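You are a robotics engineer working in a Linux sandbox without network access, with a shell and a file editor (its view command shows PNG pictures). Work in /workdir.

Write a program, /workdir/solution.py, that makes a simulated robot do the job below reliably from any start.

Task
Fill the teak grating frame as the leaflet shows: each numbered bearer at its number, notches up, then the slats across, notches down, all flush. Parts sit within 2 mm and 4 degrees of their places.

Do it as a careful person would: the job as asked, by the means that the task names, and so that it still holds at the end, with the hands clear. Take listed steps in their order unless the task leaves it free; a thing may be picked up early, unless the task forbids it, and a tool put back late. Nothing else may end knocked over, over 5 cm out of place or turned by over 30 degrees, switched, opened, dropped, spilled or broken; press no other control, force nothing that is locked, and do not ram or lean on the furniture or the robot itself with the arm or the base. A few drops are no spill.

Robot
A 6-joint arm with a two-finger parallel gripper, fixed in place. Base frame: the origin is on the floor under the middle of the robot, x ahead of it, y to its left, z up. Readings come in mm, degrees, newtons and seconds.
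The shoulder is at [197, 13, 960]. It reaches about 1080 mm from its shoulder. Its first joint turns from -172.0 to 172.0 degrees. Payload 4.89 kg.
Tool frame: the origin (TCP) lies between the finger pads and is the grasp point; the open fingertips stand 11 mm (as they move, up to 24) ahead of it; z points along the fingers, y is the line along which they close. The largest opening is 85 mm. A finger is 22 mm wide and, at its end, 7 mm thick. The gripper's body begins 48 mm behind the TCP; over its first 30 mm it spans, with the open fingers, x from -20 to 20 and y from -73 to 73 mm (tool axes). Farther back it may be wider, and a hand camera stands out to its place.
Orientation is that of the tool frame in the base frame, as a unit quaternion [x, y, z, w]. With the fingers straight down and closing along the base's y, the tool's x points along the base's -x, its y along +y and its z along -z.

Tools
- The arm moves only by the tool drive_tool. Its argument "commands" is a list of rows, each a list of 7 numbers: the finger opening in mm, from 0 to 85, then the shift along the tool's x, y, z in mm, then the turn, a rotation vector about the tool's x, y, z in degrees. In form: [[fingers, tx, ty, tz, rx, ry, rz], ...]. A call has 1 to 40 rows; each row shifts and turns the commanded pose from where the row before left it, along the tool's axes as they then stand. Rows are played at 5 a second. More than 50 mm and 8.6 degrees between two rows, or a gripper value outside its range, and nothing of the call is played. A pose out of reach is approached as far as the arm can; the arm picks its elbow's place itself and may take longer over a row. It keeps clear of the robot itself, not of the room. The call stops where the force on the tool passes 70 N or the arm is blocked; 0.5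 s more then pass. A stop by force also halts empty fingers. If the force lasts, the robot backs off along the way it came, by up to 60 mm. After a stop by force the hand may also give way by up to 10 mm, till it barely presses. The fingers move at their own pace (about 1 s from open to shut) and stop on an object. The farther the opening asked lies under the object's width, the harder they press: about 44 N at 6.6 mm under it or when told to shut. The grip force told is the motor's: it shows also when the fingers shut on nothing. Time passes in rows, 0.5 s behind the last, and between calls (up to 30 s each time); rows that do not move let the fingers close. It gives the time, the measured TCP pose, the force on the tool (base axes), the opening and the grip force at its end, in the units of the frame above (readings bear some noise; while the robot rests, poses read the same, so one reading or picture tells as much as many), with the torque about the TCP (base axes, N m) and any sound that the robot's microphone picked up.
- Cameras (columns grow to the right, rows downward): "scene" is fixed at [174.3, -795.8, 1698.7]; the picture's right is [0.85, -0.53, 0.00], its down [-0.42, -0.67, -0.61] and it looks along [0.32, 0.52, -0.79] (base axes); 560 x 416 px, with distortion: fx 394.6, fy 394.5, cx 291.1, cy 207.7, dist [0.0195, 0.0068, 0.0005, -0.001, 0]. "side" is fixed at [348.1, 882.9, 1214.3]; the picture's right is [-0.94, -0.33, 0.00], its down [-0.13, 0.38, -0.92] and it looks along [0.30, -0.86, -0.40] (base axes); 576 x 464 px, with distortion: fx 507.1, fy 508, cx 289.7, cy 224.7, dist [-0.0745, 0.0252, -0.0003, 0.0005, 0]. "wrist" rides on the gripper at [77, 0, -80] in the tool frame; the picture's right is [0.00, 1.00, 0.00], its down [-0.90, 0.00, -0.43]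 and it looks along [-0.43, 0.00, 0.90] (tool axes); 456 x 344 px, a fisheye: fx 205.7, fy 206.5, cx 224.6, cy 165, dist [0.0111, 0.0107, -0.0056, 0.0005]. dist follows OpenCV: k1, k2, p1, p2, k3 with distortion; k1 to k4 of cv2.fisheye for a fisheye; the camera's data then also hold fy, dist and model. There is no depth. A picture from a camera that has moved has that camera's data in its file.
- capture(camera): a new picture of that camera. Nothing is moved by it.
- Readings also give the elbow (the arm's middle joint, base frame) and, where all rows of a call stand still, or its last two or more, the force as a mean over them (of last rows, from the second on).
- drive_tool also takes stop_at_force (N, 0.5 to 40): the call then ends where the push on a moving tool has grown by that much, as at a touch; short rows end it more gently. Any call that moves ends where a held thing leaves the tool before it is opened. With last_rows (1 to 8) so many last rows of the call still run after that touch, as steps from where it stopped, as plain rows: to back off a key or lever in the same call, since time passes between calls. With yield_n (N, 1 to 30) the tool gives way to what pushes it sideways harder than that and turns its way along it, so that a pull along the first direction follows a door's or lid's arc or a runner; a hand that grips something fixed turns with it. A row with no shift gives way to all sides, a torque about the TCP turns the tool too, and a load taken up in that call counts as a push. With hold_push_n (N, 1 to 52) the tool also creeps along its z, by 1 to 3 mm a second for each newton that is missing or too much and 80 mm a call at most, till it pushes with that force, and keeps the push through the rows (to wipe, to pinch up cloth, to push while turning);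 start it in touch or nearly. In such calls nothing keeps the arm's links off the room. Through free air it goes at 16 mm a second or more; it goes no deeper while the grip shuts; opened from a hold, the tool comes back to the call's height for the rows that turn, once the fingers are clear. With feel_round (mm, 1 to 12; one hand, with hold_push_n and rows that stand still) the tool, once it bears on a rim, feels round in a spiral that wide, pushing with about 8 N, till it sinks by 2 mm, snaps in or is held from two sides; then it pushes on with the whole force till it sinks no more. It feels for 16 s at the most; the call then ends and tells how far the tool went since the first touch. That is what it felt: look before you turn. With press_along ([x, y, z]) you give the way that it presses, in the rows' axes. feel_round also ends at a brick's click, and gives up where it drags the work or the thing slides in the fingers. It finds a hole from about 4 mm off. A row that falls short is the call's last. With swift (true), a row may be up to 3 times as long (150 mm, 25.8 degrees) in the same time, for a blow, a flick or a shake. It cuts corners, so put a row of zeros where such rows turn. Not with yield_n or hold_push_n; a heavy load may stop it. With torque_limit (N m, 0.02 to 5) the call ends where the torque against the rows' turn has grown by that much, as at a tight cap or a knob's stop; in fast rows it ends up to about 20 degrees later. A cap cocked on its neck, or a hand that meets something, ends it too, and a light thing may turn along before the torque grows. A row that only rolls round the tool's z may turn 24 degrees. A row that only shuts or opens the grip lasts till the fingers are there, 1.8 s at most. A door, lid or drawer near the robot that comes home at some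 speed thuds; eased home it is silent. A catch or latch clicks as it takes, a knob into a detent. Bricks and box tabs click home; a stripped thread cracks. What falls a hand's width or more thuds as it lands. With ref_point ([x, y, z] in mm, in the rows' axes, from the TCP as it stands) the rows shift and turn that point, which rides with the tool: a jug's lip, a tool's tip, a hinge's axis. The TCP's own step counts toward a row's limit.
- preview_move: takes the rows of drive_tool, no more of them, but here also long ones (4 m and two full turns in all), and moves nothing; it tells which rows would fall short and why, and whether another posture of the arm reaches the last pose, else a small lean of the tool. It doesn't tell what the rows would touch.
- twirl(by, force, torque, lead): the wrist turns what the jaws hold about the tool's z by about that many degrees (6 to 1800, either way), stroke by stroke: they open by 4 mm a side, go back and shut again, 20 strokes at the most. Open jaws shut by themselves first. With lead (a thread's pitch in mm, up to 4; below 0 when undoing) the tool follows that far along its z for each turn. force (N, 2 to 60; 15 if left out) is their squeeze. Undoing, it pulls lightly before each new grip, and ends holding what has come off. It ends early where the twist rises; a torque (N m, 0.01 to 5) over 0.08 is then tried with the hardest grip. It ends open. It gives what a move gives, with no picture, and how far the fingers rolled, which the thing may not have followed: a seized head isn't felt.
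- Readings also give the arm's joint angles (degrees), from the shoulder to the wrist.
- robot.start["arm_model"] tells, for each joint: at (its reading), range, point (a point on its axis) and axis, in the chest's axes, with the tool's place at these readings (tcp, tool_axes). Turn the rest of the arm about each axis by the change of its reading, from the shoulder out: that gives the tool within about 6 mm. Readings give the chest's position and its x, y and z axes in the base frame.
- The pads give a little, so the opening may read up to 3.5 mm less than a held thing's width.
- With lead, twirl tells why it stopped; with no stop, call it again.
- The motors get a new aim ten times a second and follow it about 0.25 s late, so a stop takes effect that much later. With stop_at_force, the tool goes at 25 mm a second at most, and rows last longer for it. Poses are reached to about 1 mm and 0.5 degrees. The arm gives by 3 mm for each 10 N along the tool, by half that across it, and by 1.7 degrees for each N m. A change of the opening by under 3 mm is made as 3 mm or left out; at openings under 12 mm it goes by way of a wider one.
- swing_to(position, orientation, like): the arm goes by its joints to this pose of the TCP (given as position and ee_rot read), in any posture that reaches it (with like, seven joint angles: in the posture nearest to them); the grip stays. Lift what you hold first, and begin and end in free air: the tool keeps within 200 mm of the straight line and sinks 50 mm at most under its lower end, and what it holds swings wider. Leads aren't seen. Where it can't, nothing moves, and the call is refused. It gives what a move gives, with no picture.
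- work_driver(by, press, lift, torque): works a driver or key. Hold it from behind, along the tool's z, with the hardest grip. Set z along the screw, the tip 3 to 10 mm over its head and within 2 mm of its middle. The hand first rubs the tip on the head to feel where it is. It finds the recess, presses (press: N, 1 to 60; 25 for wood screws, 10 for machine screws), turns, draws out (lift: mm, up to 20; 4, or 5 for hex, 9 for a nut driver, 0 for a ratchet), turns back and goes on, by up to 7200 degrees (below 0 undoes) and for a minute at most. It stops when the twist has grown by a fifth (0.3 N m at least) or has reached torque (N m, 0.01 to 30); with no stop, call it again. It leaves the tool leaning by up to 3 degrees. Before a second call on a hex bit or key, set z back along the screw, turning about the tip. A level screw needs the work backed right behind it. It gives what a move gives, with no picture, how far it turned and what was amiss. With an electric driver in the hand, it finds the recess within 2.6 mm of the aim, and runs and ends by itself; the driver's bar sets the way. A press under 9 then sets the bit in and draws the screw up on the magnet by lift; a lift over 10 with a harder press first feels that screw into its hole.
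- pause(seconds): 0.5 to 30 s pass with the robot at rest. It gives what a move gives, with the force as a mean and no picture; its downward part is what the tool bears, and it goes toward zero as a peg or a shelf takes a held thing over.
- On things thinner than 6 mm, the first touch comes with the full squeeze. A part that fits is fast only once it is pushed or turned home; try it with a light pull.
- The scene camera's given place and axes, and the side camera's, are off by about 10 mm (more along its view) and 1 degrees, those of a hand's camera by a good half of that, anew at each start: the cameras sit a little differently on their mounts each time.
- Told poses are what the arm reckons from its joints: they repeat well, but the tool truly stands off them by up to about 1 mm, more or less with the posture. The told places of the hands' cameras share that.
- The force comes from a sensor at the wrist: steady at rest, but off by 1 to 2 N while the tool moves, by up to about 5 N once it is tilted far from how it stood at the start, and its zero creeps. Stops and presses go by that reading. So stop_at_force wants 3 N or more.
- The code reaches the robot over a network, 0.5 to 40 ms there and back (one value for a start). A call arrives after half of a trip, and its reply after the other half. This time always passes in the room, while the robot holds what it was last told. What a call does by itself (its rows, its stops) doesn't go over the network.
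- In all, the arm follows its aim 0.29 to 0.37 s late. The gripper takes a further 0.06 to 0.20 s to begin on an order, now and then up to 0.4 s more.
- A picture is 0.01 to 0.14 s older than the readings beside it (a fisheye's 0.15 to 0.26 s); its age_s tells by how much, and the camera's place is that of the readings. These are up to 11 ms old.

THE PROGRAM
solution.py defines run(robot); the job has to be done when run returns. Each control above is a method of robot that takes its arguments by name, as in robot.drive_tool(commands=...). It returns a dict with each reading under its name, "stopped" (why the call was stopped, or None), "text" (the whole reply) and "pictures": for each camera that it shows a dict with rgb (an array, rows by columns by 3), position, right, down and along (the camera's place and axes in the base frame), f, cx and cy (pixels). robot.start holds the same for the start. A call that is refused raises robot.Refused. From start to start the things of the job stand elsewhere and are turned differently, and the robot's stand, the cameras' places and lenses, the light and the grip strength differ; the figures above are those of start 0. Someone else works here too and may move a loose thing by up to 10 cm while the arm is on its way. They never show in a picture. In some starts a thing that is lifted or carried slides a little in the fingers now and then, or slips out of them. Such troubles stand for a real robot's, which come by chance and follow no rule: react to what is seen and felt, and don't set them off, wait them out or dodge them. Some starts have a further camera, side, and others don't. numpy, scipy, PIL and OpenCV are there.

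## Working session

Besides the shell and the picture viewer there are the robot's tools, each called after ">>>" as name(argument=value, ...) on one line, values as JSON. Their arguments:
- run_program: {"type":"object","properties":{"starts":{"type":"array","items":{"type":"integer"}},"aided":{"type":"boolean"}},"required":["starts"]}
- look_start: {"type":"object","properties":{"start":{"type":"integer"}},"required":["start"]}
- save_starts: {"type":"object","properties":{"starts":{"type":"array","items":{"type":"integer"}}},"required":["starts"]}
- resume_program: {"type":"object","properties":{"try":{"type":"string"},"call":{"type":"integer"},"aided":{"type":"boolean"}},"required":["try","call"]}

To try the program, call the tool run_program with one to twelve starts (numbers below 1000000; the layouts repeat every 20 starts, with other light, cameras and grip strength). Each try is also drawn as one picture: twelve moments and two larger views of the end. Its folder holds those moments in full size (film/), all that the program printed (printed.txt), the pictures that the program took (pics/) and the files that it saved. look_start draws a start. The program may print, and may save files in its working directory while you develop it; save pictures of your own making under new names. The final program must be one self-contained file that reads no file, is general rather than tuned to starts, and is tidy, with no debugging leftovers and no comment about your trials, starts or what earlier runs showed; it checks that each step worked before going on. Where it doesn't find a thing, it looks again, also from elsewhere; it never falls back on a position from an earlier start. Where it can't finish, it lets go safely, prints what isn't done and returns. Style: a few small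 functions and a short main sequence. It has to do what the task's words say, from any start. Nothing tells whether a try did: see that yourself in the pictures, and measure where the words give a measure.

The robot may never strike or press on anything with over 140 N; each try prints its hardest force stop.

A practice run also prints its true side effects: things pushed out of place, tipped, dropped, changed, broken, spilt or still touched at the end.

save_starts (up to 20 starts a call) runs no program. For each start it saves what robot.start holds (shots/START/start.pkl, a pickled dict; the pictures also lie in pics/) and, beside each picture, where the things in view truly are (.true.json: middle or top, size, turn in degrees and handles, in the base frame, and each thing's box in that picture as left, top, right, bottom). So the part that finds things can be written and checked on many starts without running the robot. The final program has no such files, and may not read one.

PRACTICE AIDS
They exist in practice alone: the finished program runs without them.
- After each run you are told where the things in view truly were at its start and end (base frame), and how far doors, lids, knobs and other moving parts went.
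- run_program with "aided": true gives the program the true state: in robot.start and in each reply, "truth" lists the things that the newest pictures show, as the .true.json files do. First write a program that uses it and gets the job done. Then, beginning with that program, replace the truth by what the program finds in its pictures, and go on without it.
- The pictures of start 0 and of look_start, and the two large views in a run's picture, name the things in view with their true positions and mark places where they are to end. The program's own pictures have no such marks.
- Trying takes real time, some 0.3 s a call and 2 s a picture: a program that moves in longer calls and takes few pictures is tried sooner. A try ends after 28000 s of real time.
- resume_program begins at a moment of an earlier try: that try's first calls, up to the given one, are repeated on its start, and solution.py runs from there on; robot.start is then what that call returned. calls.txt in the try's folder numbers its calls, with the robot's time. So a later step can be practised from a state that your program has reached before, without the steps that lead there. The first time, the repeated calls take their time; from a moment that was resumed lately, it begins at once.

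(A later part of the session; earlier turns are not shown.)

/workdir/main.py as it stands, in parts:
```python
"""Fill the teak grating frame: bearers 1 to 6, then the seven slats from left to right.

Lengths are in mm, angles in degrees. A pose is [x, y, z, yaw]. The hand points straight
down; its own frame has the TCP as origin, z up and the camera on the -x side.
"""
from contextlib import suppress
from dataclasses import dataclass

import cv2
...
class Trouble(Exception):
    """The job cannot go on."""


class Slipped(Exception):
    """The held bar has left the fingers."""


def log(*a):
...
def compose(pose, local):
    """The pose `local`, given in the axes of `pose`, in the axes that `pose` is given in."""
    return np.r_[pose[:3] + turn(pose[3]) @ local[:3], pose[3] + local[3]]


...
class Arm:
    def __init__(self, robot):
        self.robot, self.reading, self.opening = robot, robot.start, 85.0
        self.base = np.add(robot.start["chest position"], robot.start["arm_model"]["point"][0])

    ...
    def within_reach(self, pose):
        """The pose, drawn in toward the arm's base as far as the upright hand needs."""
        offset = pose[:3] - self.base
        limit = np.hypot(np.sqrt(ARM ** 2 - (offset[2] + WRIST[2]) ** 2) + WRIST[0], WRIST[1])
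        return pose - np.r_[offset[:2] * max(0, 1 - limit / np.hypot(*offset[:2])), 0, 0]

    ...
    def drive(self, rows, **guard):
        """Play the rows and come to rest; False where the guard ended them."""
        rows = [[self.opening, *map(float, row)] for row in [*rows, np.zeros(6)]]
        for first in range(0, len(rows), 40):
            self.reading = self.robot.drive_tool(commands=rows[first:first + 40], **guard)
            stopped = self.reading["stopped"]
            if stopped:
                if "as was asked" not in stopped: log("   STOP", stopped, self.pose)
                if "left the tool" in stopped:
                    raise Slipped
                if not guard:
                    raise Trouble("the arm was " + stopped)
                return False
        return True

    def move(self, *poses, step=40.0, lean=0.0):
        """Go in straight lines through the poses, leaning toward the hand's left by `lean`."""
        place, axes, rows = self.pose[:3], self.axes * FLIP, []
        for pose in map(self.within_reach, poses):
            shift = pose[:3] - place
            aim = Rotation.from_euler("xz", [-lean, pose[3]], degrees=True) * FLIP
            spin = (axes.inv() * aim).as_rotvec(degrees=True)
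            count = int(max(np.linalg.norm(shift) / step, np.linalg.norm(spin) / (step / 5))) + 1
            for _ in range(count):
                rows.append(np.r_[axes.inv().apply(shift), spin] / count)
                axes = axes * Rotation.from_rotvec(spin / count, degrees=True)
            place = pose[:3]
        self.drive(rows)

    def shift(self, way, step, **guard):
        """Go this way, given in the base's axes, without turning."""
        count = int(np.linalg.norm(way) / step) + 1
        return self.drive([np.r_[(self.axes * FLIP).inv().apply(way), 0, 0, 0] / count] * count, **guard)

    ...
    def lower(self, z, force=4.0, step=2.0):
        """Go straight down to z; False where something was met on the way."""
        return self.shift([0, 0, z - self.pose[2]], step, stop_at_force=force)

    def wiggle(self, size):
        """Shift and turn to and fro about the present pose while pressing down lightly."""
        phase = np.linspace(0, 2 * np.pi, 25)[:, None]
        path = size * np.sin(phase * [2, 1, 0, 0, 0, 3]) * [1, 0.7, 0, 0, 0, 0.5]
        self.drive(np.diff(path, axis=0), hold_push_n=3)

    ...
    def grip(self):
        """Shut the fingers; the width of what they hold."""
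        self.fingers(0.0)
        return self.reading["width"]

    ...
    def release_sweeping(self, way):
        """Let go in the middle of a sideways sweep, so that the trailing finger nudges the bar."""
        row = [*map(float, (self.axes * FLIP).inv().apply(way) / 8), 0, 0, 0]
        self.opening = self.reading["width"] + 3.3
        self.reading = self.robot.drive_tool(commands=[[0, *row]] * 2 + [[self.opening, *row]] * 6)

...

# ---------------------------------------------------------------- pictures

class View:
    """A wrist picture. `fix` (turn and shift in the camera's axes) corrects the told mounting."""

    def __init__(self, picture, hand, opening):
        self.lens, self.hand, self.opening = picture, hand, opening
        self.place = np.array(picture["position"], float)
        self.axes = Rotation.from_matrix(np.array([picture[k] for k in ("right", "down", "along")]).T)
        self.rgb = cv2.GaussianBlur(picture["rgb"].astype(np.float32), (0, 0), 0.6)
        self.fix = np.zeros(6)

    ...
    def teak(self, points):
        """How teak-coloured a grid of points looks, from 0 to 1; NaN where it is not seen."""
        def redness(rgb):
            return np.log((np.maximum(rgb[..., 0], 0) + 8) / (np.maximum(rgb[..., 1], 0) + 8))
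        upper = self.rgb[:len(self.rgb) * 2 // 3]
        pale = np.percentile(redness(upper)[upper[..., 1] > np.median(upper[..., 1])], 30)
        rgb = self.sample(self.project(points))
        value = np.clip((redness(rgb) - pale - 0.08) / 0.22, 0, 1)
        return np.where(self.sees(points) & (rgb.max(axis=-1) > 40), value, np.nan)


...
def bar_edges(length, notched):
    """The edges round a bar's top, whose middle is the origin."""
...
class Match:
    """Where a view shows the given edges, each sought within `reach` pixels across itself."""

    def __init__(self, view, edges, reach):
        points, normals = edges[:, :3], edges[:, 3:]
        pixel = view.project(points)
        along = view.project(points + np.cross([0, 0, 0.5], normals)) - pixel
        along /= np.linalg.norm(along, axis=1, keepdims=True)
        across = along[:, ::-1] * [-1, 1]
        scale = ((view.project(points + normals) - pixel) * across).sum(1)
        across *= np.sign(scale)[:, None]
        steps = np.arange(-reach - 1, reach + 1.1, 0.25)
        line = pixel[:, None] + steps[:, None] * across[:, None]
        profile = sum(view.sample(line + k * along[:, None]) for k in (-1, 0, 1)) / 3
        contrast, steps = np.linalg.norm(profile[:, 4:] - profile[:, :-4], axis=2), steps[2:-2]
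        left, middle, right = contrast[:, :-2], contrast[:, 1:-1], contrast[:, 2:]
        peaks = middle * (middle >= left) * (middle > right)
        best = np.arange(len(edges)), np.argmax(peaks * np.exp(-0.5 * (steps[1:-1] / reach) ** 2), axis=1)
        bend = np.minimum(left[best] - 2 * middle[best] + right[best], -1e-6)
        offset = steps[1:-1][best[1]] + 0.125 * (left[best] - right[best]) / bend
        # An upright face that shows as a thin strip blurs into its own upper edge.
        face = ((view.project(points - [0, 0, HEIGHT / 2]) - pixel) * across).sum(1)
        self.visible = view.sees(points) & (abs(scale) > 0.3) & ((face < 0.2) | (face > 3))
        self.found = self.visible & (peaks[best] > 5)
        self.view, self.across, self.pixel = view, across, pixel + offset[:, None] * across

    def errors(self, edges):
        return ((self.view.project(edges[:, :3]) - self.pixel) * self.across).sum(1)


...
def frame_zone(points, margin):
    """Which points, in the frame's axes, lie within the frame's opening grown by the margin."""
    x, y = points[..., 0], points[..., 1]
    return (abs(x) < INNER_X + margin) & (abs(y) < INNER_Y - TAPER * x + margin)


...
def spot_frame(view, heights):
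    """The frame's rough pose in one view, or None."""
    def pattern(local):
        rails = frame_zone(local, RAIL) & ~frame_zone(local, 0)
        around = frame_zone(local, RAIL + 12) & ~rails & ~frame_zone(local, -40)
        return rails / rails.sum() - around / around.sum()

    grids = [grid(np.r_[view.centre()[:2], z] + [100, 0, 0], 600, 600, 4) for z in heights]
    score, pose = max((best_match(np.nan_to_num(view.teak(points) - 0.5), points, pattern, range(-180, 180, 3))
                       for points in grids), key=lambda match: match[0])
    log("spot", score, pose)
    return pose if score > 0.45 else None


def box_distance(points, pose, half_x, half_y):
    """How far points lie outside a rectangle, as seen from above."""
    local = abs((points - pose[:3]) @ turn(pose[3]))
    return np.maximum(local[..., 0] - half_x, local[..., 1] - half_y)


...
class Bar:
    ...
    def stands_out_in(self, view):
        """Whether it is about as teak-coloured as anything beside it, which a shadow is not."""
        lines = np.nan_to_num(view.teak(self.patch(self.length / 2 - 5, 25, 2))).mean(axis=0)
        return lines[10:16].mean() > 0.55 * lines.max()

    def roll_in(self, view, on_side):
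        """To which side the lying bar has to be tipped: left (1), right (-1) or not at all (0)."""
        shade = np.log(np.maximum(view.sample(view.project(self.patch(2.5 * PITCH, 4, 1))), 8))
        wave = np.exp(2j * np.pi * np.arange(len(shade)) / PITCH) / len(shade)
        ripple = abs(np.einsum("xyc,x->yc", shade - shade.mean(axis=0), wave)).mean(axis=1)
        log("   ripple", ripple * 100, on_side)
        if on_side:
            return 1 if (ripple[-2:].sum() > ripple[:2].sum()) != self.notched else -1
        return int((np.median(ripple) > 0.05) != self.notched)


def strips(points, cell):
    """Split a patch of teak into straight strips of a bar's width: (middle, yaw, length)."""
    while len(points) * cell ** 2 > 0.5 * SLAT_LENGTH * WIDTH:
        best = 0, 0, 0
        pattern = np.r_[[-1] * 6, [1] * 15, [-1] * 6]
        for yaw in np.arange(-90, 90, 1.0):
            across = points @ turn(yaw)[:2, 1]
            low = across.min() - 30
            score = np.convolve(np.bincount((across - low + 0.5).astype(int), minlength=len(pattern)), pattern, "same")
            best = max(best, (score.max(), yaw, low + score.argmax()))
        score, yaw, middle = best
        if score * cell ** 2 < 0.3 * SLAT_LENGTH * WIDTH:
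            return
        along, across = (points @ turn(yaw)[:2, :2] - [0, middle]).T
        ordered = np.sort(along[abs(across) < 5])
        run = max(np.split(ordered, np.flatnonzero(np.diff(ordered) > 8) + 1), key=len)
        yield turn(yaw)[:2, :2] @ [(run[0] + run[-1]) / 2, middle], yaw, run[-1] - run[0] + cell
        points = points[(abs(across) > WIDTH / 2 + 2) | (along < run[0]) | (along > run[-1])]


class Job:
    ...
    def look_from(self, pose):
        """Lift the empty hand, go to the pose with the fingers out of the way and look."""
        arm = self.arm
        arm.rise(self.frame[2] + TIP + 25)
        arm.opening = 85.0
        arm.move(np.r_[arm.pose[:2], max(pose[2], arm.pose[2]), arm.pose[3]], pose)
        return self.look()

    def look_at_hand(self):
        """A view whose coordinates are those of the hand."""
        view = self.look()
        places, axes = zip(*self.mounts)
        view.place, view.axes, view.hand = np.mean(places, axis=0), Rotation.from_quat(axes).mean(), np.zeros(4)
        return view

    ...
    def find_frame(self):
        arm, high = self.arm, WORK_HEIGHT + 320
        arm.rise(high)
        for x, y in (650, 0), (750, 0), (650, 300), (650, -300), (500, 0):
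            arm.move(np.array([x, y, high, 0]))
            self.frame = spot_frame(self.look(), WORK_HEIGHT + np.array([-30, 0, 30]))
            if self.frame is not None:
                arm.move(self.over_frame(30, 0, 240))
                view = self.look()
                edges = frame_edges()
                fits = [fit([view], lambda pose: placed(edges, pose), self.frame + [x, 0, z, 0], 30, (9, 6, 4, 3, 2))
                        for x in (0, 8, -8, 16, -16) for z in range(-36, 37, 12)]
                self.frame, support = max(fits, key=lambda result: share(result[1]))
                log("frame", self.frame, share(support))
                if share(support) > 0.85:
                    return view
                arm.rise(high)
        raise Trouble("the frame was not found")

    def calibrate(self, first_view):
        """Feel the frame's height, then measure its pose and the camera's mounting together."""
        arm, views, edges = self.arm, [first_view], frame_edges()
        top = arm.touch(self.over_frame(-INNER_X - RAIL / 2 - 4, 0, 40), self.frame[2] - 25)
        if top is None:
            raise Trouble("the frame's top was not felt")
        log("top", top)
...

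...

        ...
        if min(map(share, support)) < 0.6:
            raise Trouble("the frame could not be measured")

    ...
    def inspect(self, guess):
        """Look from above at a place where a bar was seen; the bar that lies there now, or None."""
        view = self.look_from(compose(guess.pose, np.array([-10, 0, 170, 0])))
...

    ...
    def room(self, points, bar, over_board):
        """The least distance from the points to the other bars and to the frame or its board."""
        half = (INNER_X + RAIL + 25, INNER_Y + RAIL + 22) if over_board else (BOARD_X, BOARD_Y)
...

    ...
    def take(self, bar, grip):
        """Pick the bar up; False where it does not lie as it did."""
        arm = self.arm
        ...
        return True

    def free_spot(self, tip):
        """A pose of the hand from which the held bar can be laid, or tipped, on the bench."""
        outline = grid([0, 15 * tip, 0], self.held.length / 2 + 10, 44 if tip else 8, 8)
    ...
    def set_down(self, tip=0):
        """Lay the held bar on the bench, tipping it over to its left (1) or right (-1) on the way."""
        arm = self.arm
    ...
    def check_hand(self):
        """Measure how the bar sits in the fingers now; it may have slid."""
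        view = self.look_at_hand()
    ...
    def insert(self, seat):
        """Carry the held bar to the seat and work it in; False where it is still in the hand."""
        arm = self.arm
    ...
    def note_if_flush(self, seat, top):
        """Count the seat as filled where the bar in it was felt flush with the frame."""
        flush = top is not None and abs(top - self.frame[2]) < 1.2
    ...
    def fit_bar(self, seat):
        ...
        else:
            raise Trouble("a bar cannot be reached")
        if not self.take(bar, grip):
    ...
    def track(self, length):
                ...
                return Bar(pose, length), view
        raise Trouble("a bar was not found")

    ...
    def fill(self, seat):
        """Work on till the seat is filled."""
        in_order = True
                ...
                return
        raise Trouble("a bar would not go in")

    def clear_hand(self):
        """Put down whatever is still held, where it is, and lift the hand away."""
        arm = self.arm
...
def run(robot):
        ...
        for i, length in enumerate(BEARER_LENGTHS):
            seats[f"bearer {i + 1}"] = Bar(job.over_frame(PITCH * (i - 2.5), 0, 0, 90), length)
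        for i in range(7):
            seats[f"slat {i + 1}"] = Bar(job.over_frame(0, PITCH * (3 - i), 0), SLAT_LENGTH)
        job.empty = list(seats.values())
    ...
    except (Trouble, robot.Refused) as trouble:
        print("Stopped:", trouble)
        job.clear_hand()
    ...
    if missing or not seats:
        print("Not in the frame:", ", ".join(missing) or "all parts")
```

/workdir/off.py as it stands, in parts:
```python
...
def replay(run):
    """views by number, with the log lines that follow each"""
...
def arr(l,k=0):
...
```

```bash
cd /workdir; cp main.py main_v5.py; cat > final.py <<'EOF'
"""Fill the teak grating frame: bearers 1 to 6, then the seven slats from left to right.

The wrist camera finds the frame and the bars; a bearer's number follows from its length.
Each bar is picked, measured in the hand, worked into its seat and felt to be flush.

Lengths are in mm, angles in degrees. A pose is [x, y, z, yaw]. The hand points straight
down; its own frame has the TCP as origin, z up and the camera on the -x side.
"""
from contextlib import suppress
from dataclasses import dataclass

import cv2
import numpy as np
from scipy.spatial.transform import Rotation

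# The kit. The frame's x runs from its long rail to its short one, and its z = 0 is its top.
PITCH, WIDTH, HEIGHT, SLOT, TONGUE = 34.0, 15.0, 18.0, 16.6, 10.0
INNER_X, INNER_Y, TAPER, RAIL = 111.6, 138.8, 0.15, 28.1
FRAME_HEIGHT, BOARD_X, BOARD_Y = 27.0, 170.0, 205.0
SLAT_LENGTH = 241.8
BEARER_LENGTHS = 319.5 - 2 * TAPER * PITCH * np.arange(6)

# The workplace and the arm.
WORK_AREA = 195, 690            # half sizes of the clear bench round the frame's middle
WORK_HEIGHT = 765               # guess at the frame's top, for the first look only
STRETCH = 805.0                 # usable length from shoulder to wrist
WRIST = 100.0, 127.0, 242.0     # the TCP lies so far out, aside and down from the wrist
TIP = 24.0                      # the nearly shut fingertips stand this far under the TCP
NARROW = 23.0                   # opening that fits round one bar and between its neighbours
CARRY = 24.0                    # step for each row with a bar in the hand
LEAN = 40.0                     # a bar stood on its edge at this angle goes over at a nudge
FLIP = Rotation.from_euler("y", 180, degrees=True)      # from the hand's axes to the tool's


class Trouble(Exception):
    """The job cannot go on."""


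class Slipped(Trouble):
    """The held bar has left the fingers."""


# ---------------------------------------------------------------- geometry

def turn(yaw):
    c, s = np.cos(np.radians(yaw)), np.sin(np.radians(yaw))
    return np.array([[c, -s, 0], [s, c, 0], [0, 0, 1]])


def compose(pose, local):
    """The pose `local`, given in the axes of `pose`, in the axes that `pose` is given in."""
    return np.r_[pose[:3] + turn(pose[3]) @ local[:3], pose[3] + local[3]]


def inverse(pose):
    return np.r_[-turn(-pose[3]) @ pose[:3], -pose[3]]


def points_from(pose, points):
    """Points given in the axes of a pose, in the axes that the pose is given in."""
    return points @ turn(pose[3]).T + pose[:3]


def points_in(pose, points):
    """Points as they lie in the axes of a pose."""
    return (points - pose[:3]) @ turn(pose[3])


def grid(half_x, half_y, cell):
    """A level grid of points round the origin."""
    x, y = np.meshgrid(np.arange(-half_x, half_x + 1, cell), np.arange(-half_y, half_y + 1, cell), indexing="ij")
    return np.stack([x, y, 0.0 * x], -1)


def box_distance(points, pose, half_x, half_y):
    """How far points lie outside a rectangle, as seen from above."""
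    local = abs(points_in(pose, points))
    return np.maximum(local[..., 0] - half_x, local[..., 1] - half_y)


# ---------------------------------------------------------------- the arm

class Arm:
    def __init__(self, robot):
        self.robot, self.reading, self.opening = robot, robot.start, 85.0
        self.base = np.add(robot.start["chest position"], robot.start["arm_model"]["point"][0])

    @property
    def tool(self):
        return Rotation.from_quat(self.reading["ee_rot"])

    @property
    def pose(self):
        ahead = (self.tool * FLIP).apply([1, 0, 0])
        return np.r_[self.reading["position"], np.degrees(np.arctan2(ahead[1], ahead[0]))]

    def within_reach(self, pose):
        """The pose, drawn in toward the arm's base as far as the upright hand needs."""
        offset = pose[:3] - self.base
        limit = np.hypot(np.sqrt(STRETCH ** 2 - (offset[2] + WRIST[2]) ** 2) + WRIST[0], WRIST[1])
        return pose - np.r_[offset[:2] * max(0, 1 - limit / np.hypot(*offset[:2])), 0, 0]

    def reaches(self, pose):
        return np.allclose(self.within_reach(pose), pose)

    def drive(self, rows, **guard):
        """Play the rows and come to rest; False where the guard ended them."""
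        rows = [[self.opening, *map(float, row)] for row in [*rows, np.zeros(6)]]
        for first in range(0, len(rows), 40):
            self.reading = self.robot.drive_tool(commands=rows[first:first + 40], **guard)
            stopped = self.reading["stopped"]
            if stopped and "left the tool" in stopped:
                raise Slipped("a bar left the fingers")
            if stopped and not guard:
                raise Trouble("the arm was " + stopped)
            if stopped:
                return False
        return True

    def rest(self):
        self.drive([np.zeros(6)])

    def move(self, *poses, step=40.0, lean=0.0):
        """Go in straight lines through the poses, leaning toward the hand's left by `lean`."""
        place, axes, rows = self.pose[:3], self.tool, []
        for pose in map(self.within_reach, poses):
            shift = pose[:3] - place
            aim = Rotation.from_euler("xz", [-lean, pose[3]], degrees=True) * FLIP
            spin = (axes.inv() * aim).as_rotvec(degrees=True)
            count = int(max(np.linalg.norm(shift) / step, np.linalg.norm(spin) / (step / 5))) + 1
            for _ in range(count):
                rows.append(np.r_[axes.inv().apply(shift), spin] / count)
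                axes = axes * Rotation.from_rotvec(spin / count, degrees=True)
            place = pose[:3]
        self.drive(rows)

    def shift(self, way, step, **guard):
        """Go this way, given in the base's axes, without turning."""
        count = int(np.linalg.norm(way) / step) + 1
        return self.drive([np.r_[self.tool.inv().apply(way), 0, 0, 0] / count] * count, **guard)

    def settle(self, pose, tolerance=0.45):
        """Reach a pose closely, with a run-up because joints stick over tiny steps."""
        for _ in range(4):
            self.move(pose + [2, 2, 3, 1], pose)
            error = self.pose - pose
            if np.hypot(*error[:2]) < tolerance and abs((error[3] + 180) % 360 - 180) < tolerance / 3:
                return

    def rise(self, z):
        if z > self.pose[2]:
            self.move(np.r_[self.pose[:2], z, self.pose[3]], step=25)

    def lower(self, z, force=4.0, step=2.0):
        """Go straight down to z; False where something was met on the way."""
        return self.shift([0, 0, z - self.pose[2]], step, stop_at_force=force)

    def wiggle(self, size):
        """Shift and turn to and fro about the present pose while pressing down lightly."""
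        phase = np.linspace(0, 2 * np.pi, 25)[:, None]
        path = size * np.sin(phase * [2, 1, 0, 0, 0, 3]) * [1, 0.7, 0, 0, 0, 0.5]
        self.drive(np.diff(path, axis=0), hold_push_n=3)

    def fingers(self, opening):
        self.opening = opening
        self.rest()

    def grip(self):
        """Shut the fingers; the width of what they hold."""
        self.fingers(0.0)
        return self.reading["width"]

    def release(self):
        self.fingers(min(85.0, self.reading["width"] + 5))

    def release_sweeping(self, way):
        """Let go in the middle of a sideways sweep, so that the trailing finger nudges the bar."""
        row = [*map(float, self.tool.inv().apply(way) / 8), 0, 0, 0]
        self.opening = self.reading["width"] + 3.3
        self.reading = self.robot.drive_tool(commands=[[0, *row]] * 2 + [[self.opening, *row]] * 6)

    def touch(self, above, lowest):
        """Feel downward from there with the shut fingertips; the height of what they meet, or None."""
        self.rise(above[2] + TIP)
        self.opening = 0.0
        self.move(above + [0, 0, TIP, 0])
        if self.lower(lowest + TIP):
            return None
        self.shift([0, 0, -2], 1.1)
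        return self.pose[2] - TIP


# ---------------------------------------------------------------- pictures

class View:
    """A wrist picture. `fix` (turn and shift in the camera's axes) corrects the told mounting."""

    def __init__(self, picture, hand, opening, fix):
        self.lens, self.hand, self.opening, self.fix = picture, hand, opening, fix
        self.place = np.array(picture["position"], float)
        self.axes = Rotation.from_matrix(np.array([picture[k] for k in ("right", "down", "along")]).T)
        self.rgb = cv2.GaussianBlur(picture["rgb"].astype(np.float32), (0, 0), 0.6)

    def centre(self):
        return self.place + self.axes.apply(self.fix[3:])

    def project(self, points):
        axes = self.axes * Rotation.from_rotvec(self.fix[:3], degrees=True)
        ray = (points - self.centre()) @ axes.as_matrix()
        radius = np.hypot(ray[..., 0], ray[..., 1]) + 1e-9
        angle = np.arctan2(radius, ray[..., 2])
        scale = angle * np.polyval([*self.lens["dist"][::-1], 1], angle ** 2) / radius
        return (ray[..., :2] * scale[..., None] * [self.lens["f"], self.lens["fy"]]
                + [self.lens["cx"], self.lens["cy"]])

    def sees(self, points):
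        """Which points lie inside the picture and show before or between the fingers."""
        u, v = np.moveaxis(self.project(points), -1, 0)
        rows, columns = self.rgb.shape[:2]
        inside = (np.hypot(u - self.lens["cx"], v - self.lens["cy"]) < 0.48 * columns) & (v > 3) & (v < rows - 4)
        eye = points_in(self.hand, self.centre())
        ray = points_in(self.hand, points) - eye
        slope = ray[..., 1:] / np.maximum(ray[..., :1], 1e-6)
        before = eye[2] + slope[..., 1] * (-14 - eye[0]) < -TIP - 2
        between = ((abs(eye[1] + slope[..., 0] * (12 - eye[0])) < self.opening / 2 - 1.5)
                   & (eye[2] + slope[..., 1] * (20 - eye[0]) < 42))
        return inside & (before | between)

    def sample(self, pixels):
        pixels = pixels.astype(np.float32)
        return cv2.remap(self.rgb, pixels[..., 0], pixels[..., 1], cv2.INTER_CUBIC)

    def teak(self, points):
        """How teak-coloured a grid of points looks, from 0 to 1; NaN where it is not seen."""
        def redness(rgb):
            return np.log((np.maximum(rgb[..., 0], 0) + 8) / (np.maximum(rgb[..., 1], 0) + 8))

        upper = self.rgb[:len(self.rgb) * 2 // 3]
        pale = np.percentile(redness(upper)[upper[..., 1] > np.median(upper[..., 1])], 30)
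        rgb = self.sample(self.project(points))
        value = np.clip((redness(rgb) - pale - 0.08) / 0.22, 0, 1)
        return np.where(self.sees(points) & (rgb.max(axis=-1) > 40), value, np.nan)


class Match:
    """Where a view shows the given edges, each sought within `reach` pixels across itself."""

    def __init__(self, view, edges, reach):
        points, normals = edges[:, :3], edges[:, 3:]
        pixel = view.project(points)
        along = view.project(points + np.cross([0, 0, 0.5], normals)) - pixel
        along /= np.linalg.norm(along, axis=1, keepdims=True)
        across = along[:, ::-1] * [-1, 1]
        scale = ((view.project(points + normals) - pixel) * across).sum(1)
        across *= np.sign(scale)[:, None]
        steps = np.arange(-reach - 1, reach + 1.1, 0.25)
        line = pixel[:, None] + steps[:, None] * across[:, None]
        profiles = sum(view.sample(line + k * along[:, None]) for k in (-1, 0, 1)) / 3
        offset, contrast = self.sharpest(profiles, steps, reach)
        # An upright face that shows as a thin strip blurs into its own upper edge.
        face = ((view.project(points - [0, 0, HEIGHT / 2]) - pixel) * across).sum(1)
        self.visible = view.sees(points) & (abs(scale) > 0.3) & ((face < 0.2) | (face > 3))
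        self.found = self.visible & (contrast > 5)
        self.view, self.across, self.pixel = view, across, pixel + offset[:, None] * across

    @staticmethod
    def sharpest(profiles, steps, reach):
        """Place and strength of the strongest change of colour near the middle of each profile."""
        contrast, steps = np.linalg.norm(profiles[:, 4:] - profiles[:, :-4], axis=2), steps[3:-3]
        left, middle, right = contrast[:, :-2], contrast[:, 1:-1], contrast[:, 2:]
        peaks = middle * (middle >= left) * (middle > right)
        best = np.arange(len(peaks)), np.argmax(peaks * np.exp(-0.5 * (steps / reach) ** 2), axis=1)
        bend = np.minimum(left[best] - 2 * middle[best] + right[best], -1e-6)
        return steps[best[1]] + 0.125 * (left[best] - right[best]) / bend, peaks[best]

    def errors(self, edges):
        return ((self.view.project(edges[:, :3]) - self.pixel) * self.across).sum(1)

    def support(self, edges):
        """The share of the visible edges that the picture bears out."""
        return (self.found & (abs(self.errors(edges)) < 1)).sum() / max(self.visible.sum(), 1)


def fit(views, model, start, spread, reaches):
    """Adjust the numbers `start`, each known to about `spread`, till the edges model(numbers)
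    lie on those in the views. Gives the numbers and their support in the worst view."""
    numbers = start = np.array(start, float)
    stiffness = np.ones(len(start)) / np.square(spread)

    def errors(values):
        edges = model(values)
        return np.concatenate([match.errors(edges)[match.found] for match in matches])

    for reach in reaches:
        matches = [Match(view, model(numbers), reach) for view in views]
        now = errors(numbers)
        slopes = np.array([(errors(numbers + step) - now) / 0.01 for step in 0.01 * np.eye(len(start))])
        change = np.zeros(len(start))
        for width in np.geomspace(reach, reach / 5, 8):
            weighted = slopes / (1 + ((now + change @ slopes) / width) ** 2)
            change = np.linalg.solve(weighted @ slopes.T + np.diag(stiffness),
                                     stiffness * (start - numbers) - weighted @ now)
        numbers = numbers + change
    return numbers, min(match.support(model(numbers)) for match in matches)


def best_match(picture, points, pattern, yaws):
    """Where pattern(points in its own axes) best fits a map over the grid of points: (score, pose)."""
    cell = points[0, 1, 1] - points[0, 0, 1]
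    half = int(240 / cell)
    patch, best = grid(half * cell, half * cell, cell), (-np.inf, None)
    for yaw in yaws:
        template = pattern(patch @ turn(yaw)).astype(np.float32)
        scores = cv2.matchTemplate(picture.astype(np.float32), template, cv2.TM_CCORR)
        _, score, _, (column, row) = cv2.minMaxLoc(scores)
        if score > best[0]:
            best = score, np.r_[points[row + half, column + half], yaw]
    return best


# ---------------------------------------------------------------- the parts

def edge(start, end, normal, count):
    """Sample points (x, y, z and the outward normal) along the upper edge of an upright face."""
    along = np.linspace([*start, 0], [*end, 0], count + 2)[1:-1]
    return np.hstack([along, np.tile([*normal, 0] / np.hypot(*normal), (count, 1))])


def mirrored(edges, *axes):
    edges = np.vstack(edges)
    for axis in axes:
        edges = np.vstack([edges, edges * np.where(np.arange(6) % 3 == axis, -1, 1)])
    return edges


def placed(edges, pose):
    return np.hstack([points_from(pose, edges[:, :3]), edges[:, 3:] @ turn(pose[3]).T])


def frame_edges():
    """The edges round the empty frame's top, with its slots."""
    half, back, outer = SLOT / 2, INNER_X + TONGUE, INNER_Y + RAIL
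    rails = [edge((INNER_X + RAIL, 0), (INNER_X + RAIL, 75), (1, 0), 8)]
    for y in PITCH * np.arange(3.0):
        rails += [edge((INNER_X, y + half), (INNER_X, y + PITCH - half), (-1, 0), 3)]
    sides = [edge((-135, outer + 135 * TAPER), (135, outer - 135 * TAPER), (TAPER, 1), 25)]
    for y in PITCH * np.arange(-3.0, 4):
        sides += [mirrored([edge((back, y - half), (back, y + half), (-1, 0), 2),
                            edge((INNER_X, y + half), (back, y + half), (0, -1), 2)], 0)]
        ends = [(x, INNER_Y - TAPER * x) for x in (y - PITCH / 2 + half, y + PITCH / 2 - half)]
        sides += [edge(*ends, (-TAPER, -1), 3)]
    for x in PITCH * np.arange(-2.5, 3):
        for side in (-1, 1):
            wall, mouth = x + side * half, INNER_Y - TAPER * (x + side * half)
            sides += [edge((wall, mouth), (wall, mouth + TONGUE), (-side, 0), 2)]
    return np.vstack([mirrored(rails, 0, 1), mirrored(sides, 1)])


def frame_zone(points, margin):
    """Which points, in the frame's axes, lie within the frame's opening grown by the margin."""
    x, y = points[..., 0], points[..., 1]
    return (abs(x) < INNER_X + margin) & (abs(y) < INNER_Y - TAPER * x + margin)


def spot_frame(view):
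    """The frame's rough pose in one view, or None."""
    def pattern(local):
        rails = frame_zone(local, RAIL) & ~frame_zone(local, 0)
        around = frame_zone(local, RAIL + 12) & ~rails & ~frame_zone(local, -40)
        return rails / rails.sum() - around / around.sum()

    x, y, _ = view.centre()
    grids = [grid(600, 600, 4) + [x + 100, y, WORK_HEIGHT + z] for z in (-30, 0, 30)]
    matches = [best_match(np.nan_to_num(view.teak(points) - 0.5), points, pattern, range(-180, 180, 3))
               for points in grids]
    score, pose = max(matches, key=lambda match: match[0])
    return pose if score > 0.45 else None


@dataclass(eq=False)
class Bar:
    """A bearer or a slat, or the seat for one."""
    pose: np.ndarray    # the middle of its top
    length: float

    @property
    def is_bearer(self):
        return self.length > SLAT_LENGTH + 12

    def along(self, x):
        return compose(self.pose, np.array([x, 0, 0, 0]))

    def distance(self, points):
        return box_distance(points, self.pose, self.length / 2, WIDTH / 2)

    def handy(self, x):
        """Whether it can be seen and seated well with its middle so far ahead of the TCP."""
        return abs(x) < 60 if self.is_bearer else 5 < x < 70

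    def edges(self):
        """The edges round its top, in its own axes; a bearer's top has the notches."""
        end, side = self.length / 2, WIDTH / 2
        edges = [edge((end, 0), (end, side), (1, 0), 3)]
        if not self.is_bearer:
            return mirrored(edges + [edge((0, side), (end, side), (0, 1), 20)], 0, 1)
        starts = PITCH * np.arange(4) + SLOT / 2
        for start, stop in zip(starts, [*starts[1:] - SLOT, end]):
            edges += [edge((start, side), (stop, side), (0, 1), int((stop - start) / 4)),
                      edge((start, 0), (start, side), (-1, 0), 1)]
            if stop < end:
                edges += [edge((stop, 0), (stop, side), (1, 0), 1)]
        return mirrored(edges, 0, 1)

    def fit_to(self, view, length_spread):
        """Correct the lying bar's pose and length by the view; False where it is not there."""
        shape = self.edges()
        ends = abs(shape[:, 0]) > self.length / 2 - 0.01

        def model(numbers):
            edges = shape.copy()
            edges[ends, 0] *= numbers[4] / self.length
            return placed(edges, numbers[:4])

        spread = [10, 10, 0.01, 5, length_spread]
        numbers, support = fit([view], model, np.r_[self.pose, self.length], spread, (5, 3, 2))
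        if support < 0.6:
            return False
        self.pose, self.length = numbers[:4], numbers[4]
        return True

    def teak_in(self, view, half_width):
        return view.teak(points_from(self.pose, grid(self.length / 2 - 5, half_width, 2)))

    def shows_in(self, view):
        """Whether there is teak all along it, as far as the view shows it."""
        return ((self.teak_in(view, 5) < 0.2).mean(axis=1) > 0.8).sum() < 3

    def stands_out_in(self, view):
        """Whether it is about as teak-coloured as anything beside it, which a shadow is not."""
        lines = np.nan_to_num(self.teak_in(view, 25)).mean(axis=0)
        return lines[10:16].mean() > 0.55 * lines.max()

    def tip_needed(self, view, on_side):
        """Which way the lying bar has to be tipped, by where its notches show: left (1), right (-1) or 0."""
        colours = view.sample(view.project(points_from(self.pose, grid(2.5 * PITCH, 4, 1))))
        shade = np.log(np.maximum(colours, 8))
        wave = np.exp(2j * np.pi * np.arange(len(shade)) / PITCH) / len(shade)
        ripple = abs(np.einsum("xyc,x->yc", shade - shade.mean(axis=0), wave)).mean(axis=1)
        if on_side:
            return 1 if (ripple[-2:].sum() > ripple[:2].sum()) != self.is_bearer else -1
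        return int((np.median(ripple) > 0.05) != self.is_bearer)


def strips(points, cell):
    """Split a patch of teak into straight strips of a bar's width: (middle, yaw, length)."""
    pattern = np.r_[[-1] * 6, [1] * 15, [-1] * 6]
    while len(points) * cell ** 2 > 0.5 * SLAT_LENGTH * WIDTH:
        best = 0, 0, 0
        for yaw in np.arange(-90, 90, 1.0):
            across = points @ turn(yaw)[:2, 1]
            low = across.min() - 30
            counts = np.bincount((across - low + 0.5).astype(int), minlength=len(pattern))
            scores = np.convolve(counts, pattern, "same")
            best = max(best, (scores.max(), yaw, low + scores.argmax()))
        score, yaw, middle = best
        if score * cell ** 2 < 0.3 * SLAT_LENGTH * WIDTH:
            return
        along, across = (points @ turn(yaw)[:2, :2] - [0, middle]).T
        ordered = np.sort(along[abs(across) < 5])
        first, last = max(np.split(ordered, np.flatnonzero(np.diff(ordered) > 8) + 1), key=len)[[0, -1]]
        yield turn(yaw)[:2, :2] @ [(first + last) / 2, middle], yaw, last - first + cell
        points = points[(abs(across) > WIDTH / 2 + 2) | (along < first) | (along > last)]


def teak_patches(views, points, frame):
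    """The connected patches of teak outside the frame, each grid point taken from the nearest view."""
    maps = np.array([view.teak(points) for view in views])
    slant = np.array([np.linalg.norm(points - view.centre(), axis=-1) for view in views])
    teak = np.take_along_axis(maps, np.where(np.isnan(maps), np.inf, slant).argmin(0)[None], 0)[0]
    teak = np.nan_to_num(teak).astype(np.float32)
    mask = teak > np.maximum(0.2, cv2.dilate(teak, np.ones((7, 7))) / 2)
    mask &= ~frame_zone(points_in(frame, points), RAIL + 8)
    labels = cv2.connectedComponents(mask.astype(np.uint8))[1]
    return [points[labels == label][:, :2] for label in np.flatnonzero(np.bincount(labels.ravel()) > 500)[1:]]


def find_bars(views, frame, around, half_x, half_y):
    """The bars that lie on the bench within an area round a place."""
    cell, top, bars = 1.5, frame[2] - FRAME_HEIGHT + HEIGHT, []
    points = grid(half_x, half_y, cell) + [*around[:2], top - HEIGHT / 2]
    for patch in teak_patches(views, points, frame):
        for middle, yaw, length in strips(patch, cell):
            view = min(views, key=lambda view: abs(view.centre()[1] - middle[1]))
            # The strip lies at half height, but it is the top that shows at its ends.
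            eye, along = view.centre(), turn(yaw)[:2, 0]
            shrink = HEIGHT / 2 / (eye[2] - top + HEIGHT / 2)
            middle = middle + shrink * ((eye[:2] - middle) @ along) * along
            bar = Bar(np.r_[middle, top, yaw], length * (1 - shrink))
            plausible = 120 < length < BEARER_LENGTHS[0] + 15 and abs(middle[1] - frame[1]) < WORK_AREA[1]
            if plausible and bar.fit_to(view, 10) and bar.stands_out_in(view):
                bars.append(bar)
    return bars


def spot_stray(view, frame, bars, guess):
    """The pose of a strip of teak near the guess that neither frame nor bars account for, or None."""
    points, eye = grid(480, 480, 1.5) + guess.pose[:3], view.centre()

    def behind(z):
        return eye + (points - eye) * (z - eye[2]) / (guess.pose[2] - eye[2])

    def pattern(local):
        along, across = abs(local[..., 0]) < guess.length / 2, abs(local[..., 1])
        strip, beside = along * np.clip(9.5 - across, 0, 2), along * (abs(across - 16) < 4)
        return np.dstack([strip / strip.sum(), beside / -beside.sum()])

    teak = np.minimum(2.5 * view.teak(points), 1)
    known = np.isnan(teak) | (box_distance(points, frame, *WORK_AREA) > 0)
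    for depth in np.linspace(0, HEIGHT, 4):
        local = points_in(frame, behind(frame[2] - depth))
        known |= frame_zone(local, RAIL + 1) & ~frame_zone(local, -1)
        for bar in bars:
            known |= bar.distance(behind(bar.pose[2] - depth)) < 1
    new = np.where(known, 0, teak)
    evidence = np.dstack([new - 0.4 * np.nan_to_num(1 - teak), new])
    score, pose = best_match(evidence, points, pattern, np.arange(-60, 120, 1.0))
    return pose if score > 0.12 else None


# ---------------------------------------------------------------- the job

class Job:
    def __init__(self, robot):
        self.robot, self.arm = robot, Arm(robot)
        self.fix, self.mounts = np.zeros(6), []
        self.frame, self.held, self.misses = None, None, 0
        self.loose, self.empty, self.filled = [], [], []

    @property
    def bench(self):
        return self.frame[2] - FRAME_HEIGHT

    def over_frame(self, x, y, z, yaw=0):
        return compose(self.frame, np.array([x, y, z, yaw], float))

    # Looking

    def look(self):
        arm = self.arm
        arm.rest()
        view = View(self.robot.capture(camera="wrist")["pictures"]["wrist"], arm.pose, arm.reading["width"], self.fix)
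        to_hand = (arm.tool * FLIP).inv()
        self.mounts.append((to_hand.apply(view.place - arm.pose[:3]), (to_hand * view.axes).as_quat()))
        return view

    def look_from(self, pose):
        """Lift the empty hand, go to the pose with the fingers out of the way and look."""
        arm = self.arm
        arm.rise(self.frame[2] + TIP + 25)
        arm.opening = 85.0
        arm.move(np.r_[arm.pose[:2], max(pose[2], arm.pose[2]), arm.pose[3]], pose)
        return self.look()

    def look_at_hand(self):
        """A view whose coordinates are those of the hand."""
        view = self.look()
        places, axes = zip(*self.mounts)
        view.place, view.axes, view.hand = np.mean(places, axis=0), Rotation.from_quat(axes).mean(), np.zeros(4)
        return view

    # The frame

    def find_frame(self):
        """Search the bench for the frame; the view from above in which it was made out."""
        arm, high, edges = self.arm, WORK_HEIGHT + 320, frame_edges()
        for x, y in (650, 0), (750, 0), (650, 300), (650, -300), (500, 0):
            arm.rise(high)
            arm.move(np.array([x, y, high, 0]))
            self.frame = spot_frame(self.look())
            if self.frame is None:
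                continue
            arm.move(self.over_frame(30, 0, 240))
            view = self.look()
            guesses = [self.frame + [dx, 0, dz, 0] for dx in (0, 8, -8, 16, -16) for dz in range(-36, 37, 12)]
            fits = [fit([view], lambda pose: placed(edges, pose), guess, 30, (9, 6, 4, 3, 2)) for guess in guesses]
            self.frame, support = max(fits, key=lambda result: result[1])
            if support > 0.85:
                return view
        raise Trouble("the frame was not found")

    def measure_frame(self):
        """Feel the frame's height, then measure its pose and the camera's mounting together."""
        views, edges = [self.find_frame()], frame_edges()
        top = self.arm.touch(self.over_frame(-INNER_X - RAIL / 2 - 4, 0, 40), self.frame[2] - 25)
        if top is None:
            raise Trouble("the frame's top was not felt")
        self.fix[3:] = views[0].axes.inv().apply([0, 0, top - self.frame[2]])
        self.frame[2] = top

        def model(numbers):
            self.fix[:] = numbers[4:]
            return placed(edges, numbers[:4])

        spread = [5, 5, 0.001, 1, 0.5, 0.5, 0.5, 5, 5, 5]
        for spot in ((-30, 70, 80, 0), (-30, -70, 80, 0), (0, 0, 130, -30), (0, 0, 130, 45),
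                     (60, 20, 80, 90), (-60, -20, 80, 90), (0, 0, 50, 90), (-29, 0, 55, 0)):
            views.append(self.look_from(self.over_frame(*spot)))
            numbers, support = fit(views, model, np.r_[self.frame, self.fix], spread, (7, 4, 2, 1.5))
            self.frame = numbers[:4]
        if support < 0.6:
            raise Trouble("the frame could not be measured")

    def lay_out_seats(self):
        """The seats by name, in the order in which they are to be filled."""
        seats = {}
        for i, length in enumerate(BEARER_LENGTHS):
            seats[f"bearer {i + 1}"] = Bar(self.over_frame(PITCH * (i - 2.5), 0, 0, 90), length)
        for i in range(7):
            seats[f"slat {i + 1}"] = Bar(self.over_frame(0, PITCH * (3 - i), 0), SLAT_LENGTH)
        self.empty = list(seats.values())
        return seats

    # Finding a loose bar

    def survey(self, ahead=0):
        """Find the loose bars on both sides of the frame."""
        views = [self.look_from(self.over_frame(ahead, y, 290)) for y in (560, 410, 260, -260, -410, -560)]
        self.loose = find_bars(views, self.frame, self.frame, 480, 800)

    def inspect(self, guess):
        """Look from above at a place where a bar was seen; the bar that lies there now, or None."""
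        view = self.look_from(compose(guess.pose, np.array([-10, 0, 170, 0])))
        kept = [bar for bar in self.loose if bar is not guess and bar.shows_in(view)]
        seen = [bar for bar in find_bars([view], self.frame, guess.pose, 270, 270)
                if guess.distance(bar.pose[:3]) < 110 and all(old.distance(bar.pose[:3]) > 4 for old in kept)]
        self.loose = kept + seen
        return next((bar for bar in seen if np.linalg.norm((bar.pose - guess.pose)[:2]) < 15), None)

    def locate(self, seat):
        """The loose bar for this seat, as just seen from above, or None."""
        def misfit(bar):
            return abs(bar.length - seat.length) // (4.5 if seat.is_bearer else 7), abs(bar.pose[1] - self.frame[1])

        for ahead in None, 0, 60, -60:
            if ahead is not None:
                self.survey(ahead)
            tried = []
            for _ in range(4):
                guess = min((bar for bar in self.loose if bar not in tried), key=misfit, default=None)
                if guess is None or (ahead is None and misfit(guess)[0] > 0):
                    break
                bar = self.inspect(guess)
                if bar and misfit(bar)[0] == 0:
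                    bar.length = seat.length
                    return bar
                tried.append(bar)
        return None

    # Picking up and setting down

    def room(self, points, bar=None, over_board=False):
        """The least distance from the points to the other bars and to the frame or its board."""
        half = (INNER_X + RAIL + 25, INNER_Y + RAIL + 22) if over_board else (BOARD_X, BOARD_Y)
        gaps = [other.distance(points) for other in self.loose if other is not bar]
        return np.min(gaps + [box_distance(points, self.frame, *half)])

    def plan_grip(self, bar):
        """Where the bar is to sit in the hand, as near its middle as room and reach allow, or None."""
        if bar.is_bearer:
            places, best, depths = PITCH * np.arange(-3.5, 4), 10, (15, 8)
        else:
            places, best, depths = np.arange(-109, 110, 17.0), 29, (5.5,)
        places = [*places, bar.length / 2 - 12, 12 - bar.length / 2]
        for x in sorted(places, key=lambda x: abs(x - best) + 100 * (not bar.handy(x))):
            for depth in depths:
                fingers = grid(12, 12, 4) * [1, (NARROW / 2 + 7 + depth / 5) / 12, 1]
                for y in 0, 2, -2:
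                    grip = np.array([x, y, depth - TIP, 0])
                    hand = compose(bar.pose, inverse(grip))
                    room = self.room(points_from(hand, fingers), bar, over_board=depth < 9)
                    if room > 1.5 and self.arm.reaches(hand + [0, 0, 25, 0]):
                        return grip
        return None

    def note_held(self, bar):
        """Note the bar as gripped: the fingers have centred it and turned it their way."""
        self.held = Bar(compose(inverse(self.arm.pose), bar.pose) * [1, 0, 1, 0], bar.length)

    def take(self, bar, grip):
        """Pick the bar up; False where it does not lie as it did."""
        arm = self.arm
        self.loose.remove(bar)
        arm.opening = NARROW
        arm.move(compose(bar.pose, inverse(grip)) + [0, 0, 25, 0])
        view = self.look()
        if not (bar.fit_to(view, 0.01) and bar.shows_in(view)):
            return False
        target = compose(bar.pose, inverse(grip))
        arm.settle(target + [0, 0, grip[2] + TIP + 3, 0], 0.6)
        arm.lower(target[2], force=6, step=3)
        if arm.pose[2] > target[2] + 2 or abs(arm.grip() - WIDTH) > 1.5:
            arm.fingers(NARROW)
            return False
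        self.note_held(bar)
        arm.rise(self.frame[2] + 20 + HEIGHT - grip[2])
        return True

    def free_spot(self, tip):
        """A pose of the hand from which the held bar can be laid, or tipped, on the bench."""
        outline = grid(self.held.length / 2 + 10, 44 if tip else 8, 8) + [0, 15 * tip, 0]
        lean = np.radians(LEAN * tip)
        wrist_shifts = np.zeros(4), WRIST[2] * np.array([0, np.sin(lean), np.cos(lean) - 1, 0])

        def merit(spot):
            hand = compose(spot, inverse(self.held.pose))
            reached = all(self.arm.reaches(compose(hand, way) + [0, 0, 85, 0]) for way in wrist_shifts)
            return reached, min(18, self.room(points_from(spot, outline)))

        sides = (1, -1) if self.held.is_bearer else (-1, 1)
        spots = [self.over_frame(0, y * side, HEIGHT - FRAME_HEIGHT) for side in sides for y in range(230, 600, 4)]
        return compose(max(spots, key=merit), inverse(self.held.pose))

    def set_down(self, tip=0):
        """Lay the held bar on the bench, tipping it over to its left (1) or right (-1) on the way."""
        arm = self.arm
        above = self.free_spot(tip)
        above[2] = arm.pose[2]
        arm.move(above, step=CARRY)
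        arm.move(arm.pose, step=CARRY, lean=LEAN * tip)
        arm.lower(self.bench + TIP, force=10)
        if tip:
            aside = turn(above[3])[:, 1] * tip
            arm.release_sweeping(24 * aside)
            arm.shift(25 * aside + [0, 0, 35], 5)
        else:
            arm.release()

    # Seating a bar

    def check_hand(self):
        """Measure how the bar sits in the fingers now; it may have slid."""
        view = self.look_at_hand()
        if self.arm.reading["width"] < WIDTH - 5:
            raise Slipped("a bar left the fingers")
        shape = self.held.edges()
        slope = np.outer(shape[:, 0] / 100, [0, 0, 1, 0, 0, 0])
        numbers, _ = fit([view], lambda numbers: placed(shape + numbers[4] * slope, numbers[:4]),
                         np.r_[self.held.pose, 0], [5, 3, 2, 3, 2], (5, 3, 2, 1.5))
        return numbers[:4]

    def insert(self, seat):
        """Carry the held bar to the seat and work it in; False where it is still in the hand."""
        arm = self.arm
        target, z = compose(seat.pose, inverse(self.held.pose)), arm.pose[2]
        arm.move(np.r_[self.frame[0], arm.pose[1], z, arm.pose[3]], np.r_[target[:2], z, target[3]], step=CARRY)
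        for _ in range(2):
            target = compose(seat.pose, inverse(self.check_hand()))
            arm.settle(target + [0, 0, HEIGHT + 6, 0])
            # Beside a slat the fingertips come down on the bearers before it is flush.
            goal = target[2] if seat.is_bearer else self.frame[2] + TIP
            arm.lower(goal + 0.7, step=1.5)
            for size in 0, 1.2, 1.6, 2.0, 2.5:
                if size:
                    arm.wiggle(size)
                if arm.pose[2] < goal + 1.7 + size / 2:
                    arm.release()
                    return True
            arm.rise(z)
        return False

    def note_if_flush(self, seat, top):
        """Count the seat as filled where the bar in it was felt flush with the frame."""
        flush = top is not None and abs(top - self.frame[2]) < 1.2
        if flush:
            self.empty.remove(seat)
            self.filled.append(seat)
        return flush

    def seat_bar(self, seat):
        """One go at a seat; False where a bar ended somewhere else and has to be looked for."""
        wanted = self.locate(seat)
        if wanted is None:
            return False
        # Where the fingers have no room, a neighbour is laid aside first.
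        for bar in sorted(self.loose, key=lambda bar: wanted.distance(bar.pose[:3]))[:3]:
            grip = self.plan_grip(bar)
            if grip is not None:
                break
        else:
            raise Trouble("a bar cannot be reached")
        if not self.take(bar, grip):
            return False
        if bar is wanted and bar.handy(grip[0]) and self.insert(seat):
            return self.note_if_flush(seat, self.arm.touch(seat.pose + [0, 0, 15, 0], self.frame[2] - 4))
        self.set_down()
        return False

    # A bar that fell, was moved or was laid aside

    def track(self, length):
        """Find the stray bar, first near the hand, and look straight down on it: the bar and the view."""
        hand = np.r_[self.arm.pose[:2], self.frame[2], self.arm.pose[3]]
        for pose in [hand] + [self.over_frame(0, y, 0) for y in (0, 300, -300, 520, -520)]:
            for height in 240, 160, 120:
                view = self.look_from(pose + [0, 0, height, 0])
                pose = spot_stray(view, self.frame, self.loose + self.filled, Bar(pose, length))
                if pose is None:
                    break
            else:
                return Bar(pose, length), view
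        raise Trouble("a bar was not found")

    def feel(self, place):
        return self.arm.touch(np.r_[place[:2], self.frame[2] + 40, place[3]], self.bench + 8)

    def grab(self, bar, depth):
        """Take the stray bar from just over it; False where the fingers find no room or no bar."""
        arm, top = self.arm, bar.pose[2]
        opening = 45 if top - depth > self.frame[2] else NARROW + 5
        arm.rise(top + TIP + 10)
        arm.fingers(opening)
        arm.lower(top + TIP - depth, force=6)
        if arm.pose[2] > top + TIP - 3 or not WIDTH - 3 < arm.grip() < HEIGHT + 7:
            arm.fingers(opening)
            return False
        self.note_held(bar)
        arm.rise(self.frame[2] + TIP + 65)
        return True

    def retrieve(self, length):
        """One step with the stray bar; True once it sits in a seat or lies right way up on the bench."""
        bar, view = self.track(length)
        places = [bar.along(x * length) for x in (0, 0, -0.15, 0.15, -0.3, 0.3, -0.44, 0.44)]
        places = [place for place in places if self.arm.reaches(place + [0, 0, TIP + 40, 0])]
        top = self.feel(places[0]) if places else None
        if top is None:
            return False
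        ends, tip = np.array([bar.along(-80)[:3], bar.along(80)[:3]]), 0
        for seat in self.empty:
            if seat.length == length and seat.distance(ends).max() < 0 and self.note_if_flush(seat, top):
                return True
        if top < self.bench + HEIGHT + 1:
            bar.pose[2] = top
            tip = bar.tip_needed(view, on_side=top < self.bench + (WIDTH + HEIGHT) / 2)
            if not tip:
                self.loose.append(bar)
                return True
        if self.misses > 1:
            top = self.feel(places[self.misses % len(places)])
        self.misses += 1
        if top is not None and self.grab(Bar(np.r_[bar.pose[:2], top, bar.pose[3]], length), 7 if tip else 14):
            self.set_down(tip)
            self.misses = 0
        return False

    # The whole

    def fill(self, seat):
        """Work on till the seat is filled."""
        in_order = True
        for _ in range(24):
            if seat in self.filled:
                return
            try:
                in_order = self.seat_bar(seat) if in_order else self.retrieve(seat.length)
            except Slipped:
                in_order = False
        if seat not in self.filled:
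            raise Trouble("a bar would not go in")

    def look_over(self):
        """Lift the hand clear and check that the filled seats still hold their bars."""
        view = self.look_from(self.over_frame(30, 0, 200))
        self.filled = [seat for seat in self.filled if seat.shows_in(view)]

    def let_go(self):
        """Put down whatever is still held, where it is, and lift the hand away."""
        arm = self.arm
        with suppress(Trouble, self.robot.Refused):
            if arm.opening == 0 and arm.reading["width"] > 5:
                with suppress(Slipped):
                    arm.lower(arm.pose[2] - 120)
                arm.release()
            arm.rise(arm.pose[2] + 120)


def run(robot):
    job, seats = Job(robot), {}
    try:
        job.measure_frame()
        seats = job.lay_out_seats()
        job.survey()
        for seat in seats.values():
            job.fill(seat)
        job.look_over()
    except (Trouble, robot.Refused) as trouble:
        print("Stopped:", trouble)
        job.let_go()
    missing = [name for name, seat in seats.items() if seat not in job.filled]
    if missing or not seats:
        print("Not in the frame:", ", ".join(missing) or "all parts")
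EOF
awk 'length>120' final.py; wc -l final.py; python3 -m pyflakes final.py 2>&1 | head
cat > t6.py <<'EOF'
"""offline: the tidy program's perception against the logged version, on saved pictures"""
from off import *
import main, final, copy
main.log=lambda *a:None
print('edges',abs(final.frame_edges()-main.frame_edges()).max(),[abs(final.Bar(np.zeros(4),L).edges()-main.bar_edges(L,L>260)).max() for L in (241.8,268.5,319.5)])
def conv(v):
    return final.View(v.lens,v.hand,v.opening,v.fix)
for run in ['024_start19','024_start6']:
    n,V=replay(run)
    job=Job.__new__(Job); job.frame=n[:4]; job.fix=n[4:]; job.loose=[]; job.filled=[]
    v=copy.copy(V[1]); v.fix=np.zeros(6)
    print(main.spot_frame(v,765+np.array([-30,0,30])),final.spot_frame(conv(v)))
    c=0
    for k,v in V.items():
        if any(l.startswith('loose') for l in v.lines):
            vs=[V[j] for j in range(k-5,k+1)]
            a=job.find_bars(vs,job.frame,480,800); b=final.find_bars([conv(x) for x in vs],job.frame,job.frame,480,800)
            print('survey',len(a),len(b),max(abs(np.r_[p.pose,p.length]-np.r_[q.pose,q.length]).max() for p,q in zip(a,b)))
        st=[l for l in v.lines if l.startswith('   stray') and 'None' not in l]
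        if st and any('ripple' in l for l in v.lines) and c<4:
            c+=1; p=arr(st[0]); 
            print(job.spot_stray(v,Bar(p,280)),final.spot_stray(conv(v),job.frame,[],final.Bar(p,280)),[(Bar(p,280).roll_in(v,s),final.Bar(p,280).tip_needed(conv(v),s)) for s in (0,1)])
EOF
python3 t6.py
```

```text
901 final.py
python3.13: No module named pyflakes
edges 0.0 [np.float64(0.0), np.float64(0.0), np.float64(0.0)]
[656.3  48.  765.    0. ] [656.3  48.  765.    0. ]
survey 13 13 0.0
[673.7 369.9 767.2   0. ] [673.7 369.9 767.2   0. ] [(0, 0), (1, 1)]
[641.1 371.1 767.2  -1. ] [641.1 371.1 767.2  -1. ] [(1, 1), (-1, -1)]
[665.2 597.1 767.2   0. ] [665.2 597.1 767.2   0. ] [(0, 0), (1, 1)]
[628.1 281.8 767.2   0. ] [628.1 281.8 767.2   0. ] [(0, 0), (1, 1)]
[649.  -62.7 765.    0. ] [649.  -62.7 765.    0. ]
survey 13 13 0.0
[629.5 264.2 766.5   0. ] [629.5 264.2 766.5   0. ] [(0, 0), (1, 1)]
[637.9 264.6 766.5   0. ] [637.9 264.6 766.5   0. ] [(1, 1), (-1, -1)]
[657.1 444.8 766.5   1. ] [657.1 444.8 766.5   1. ] [(0, 0), (-1, -1)]
[635.2 186.2 766.5   1. ] [635.2 186.2 766.5   1. ] [(1, 1), (1, 1)]
```

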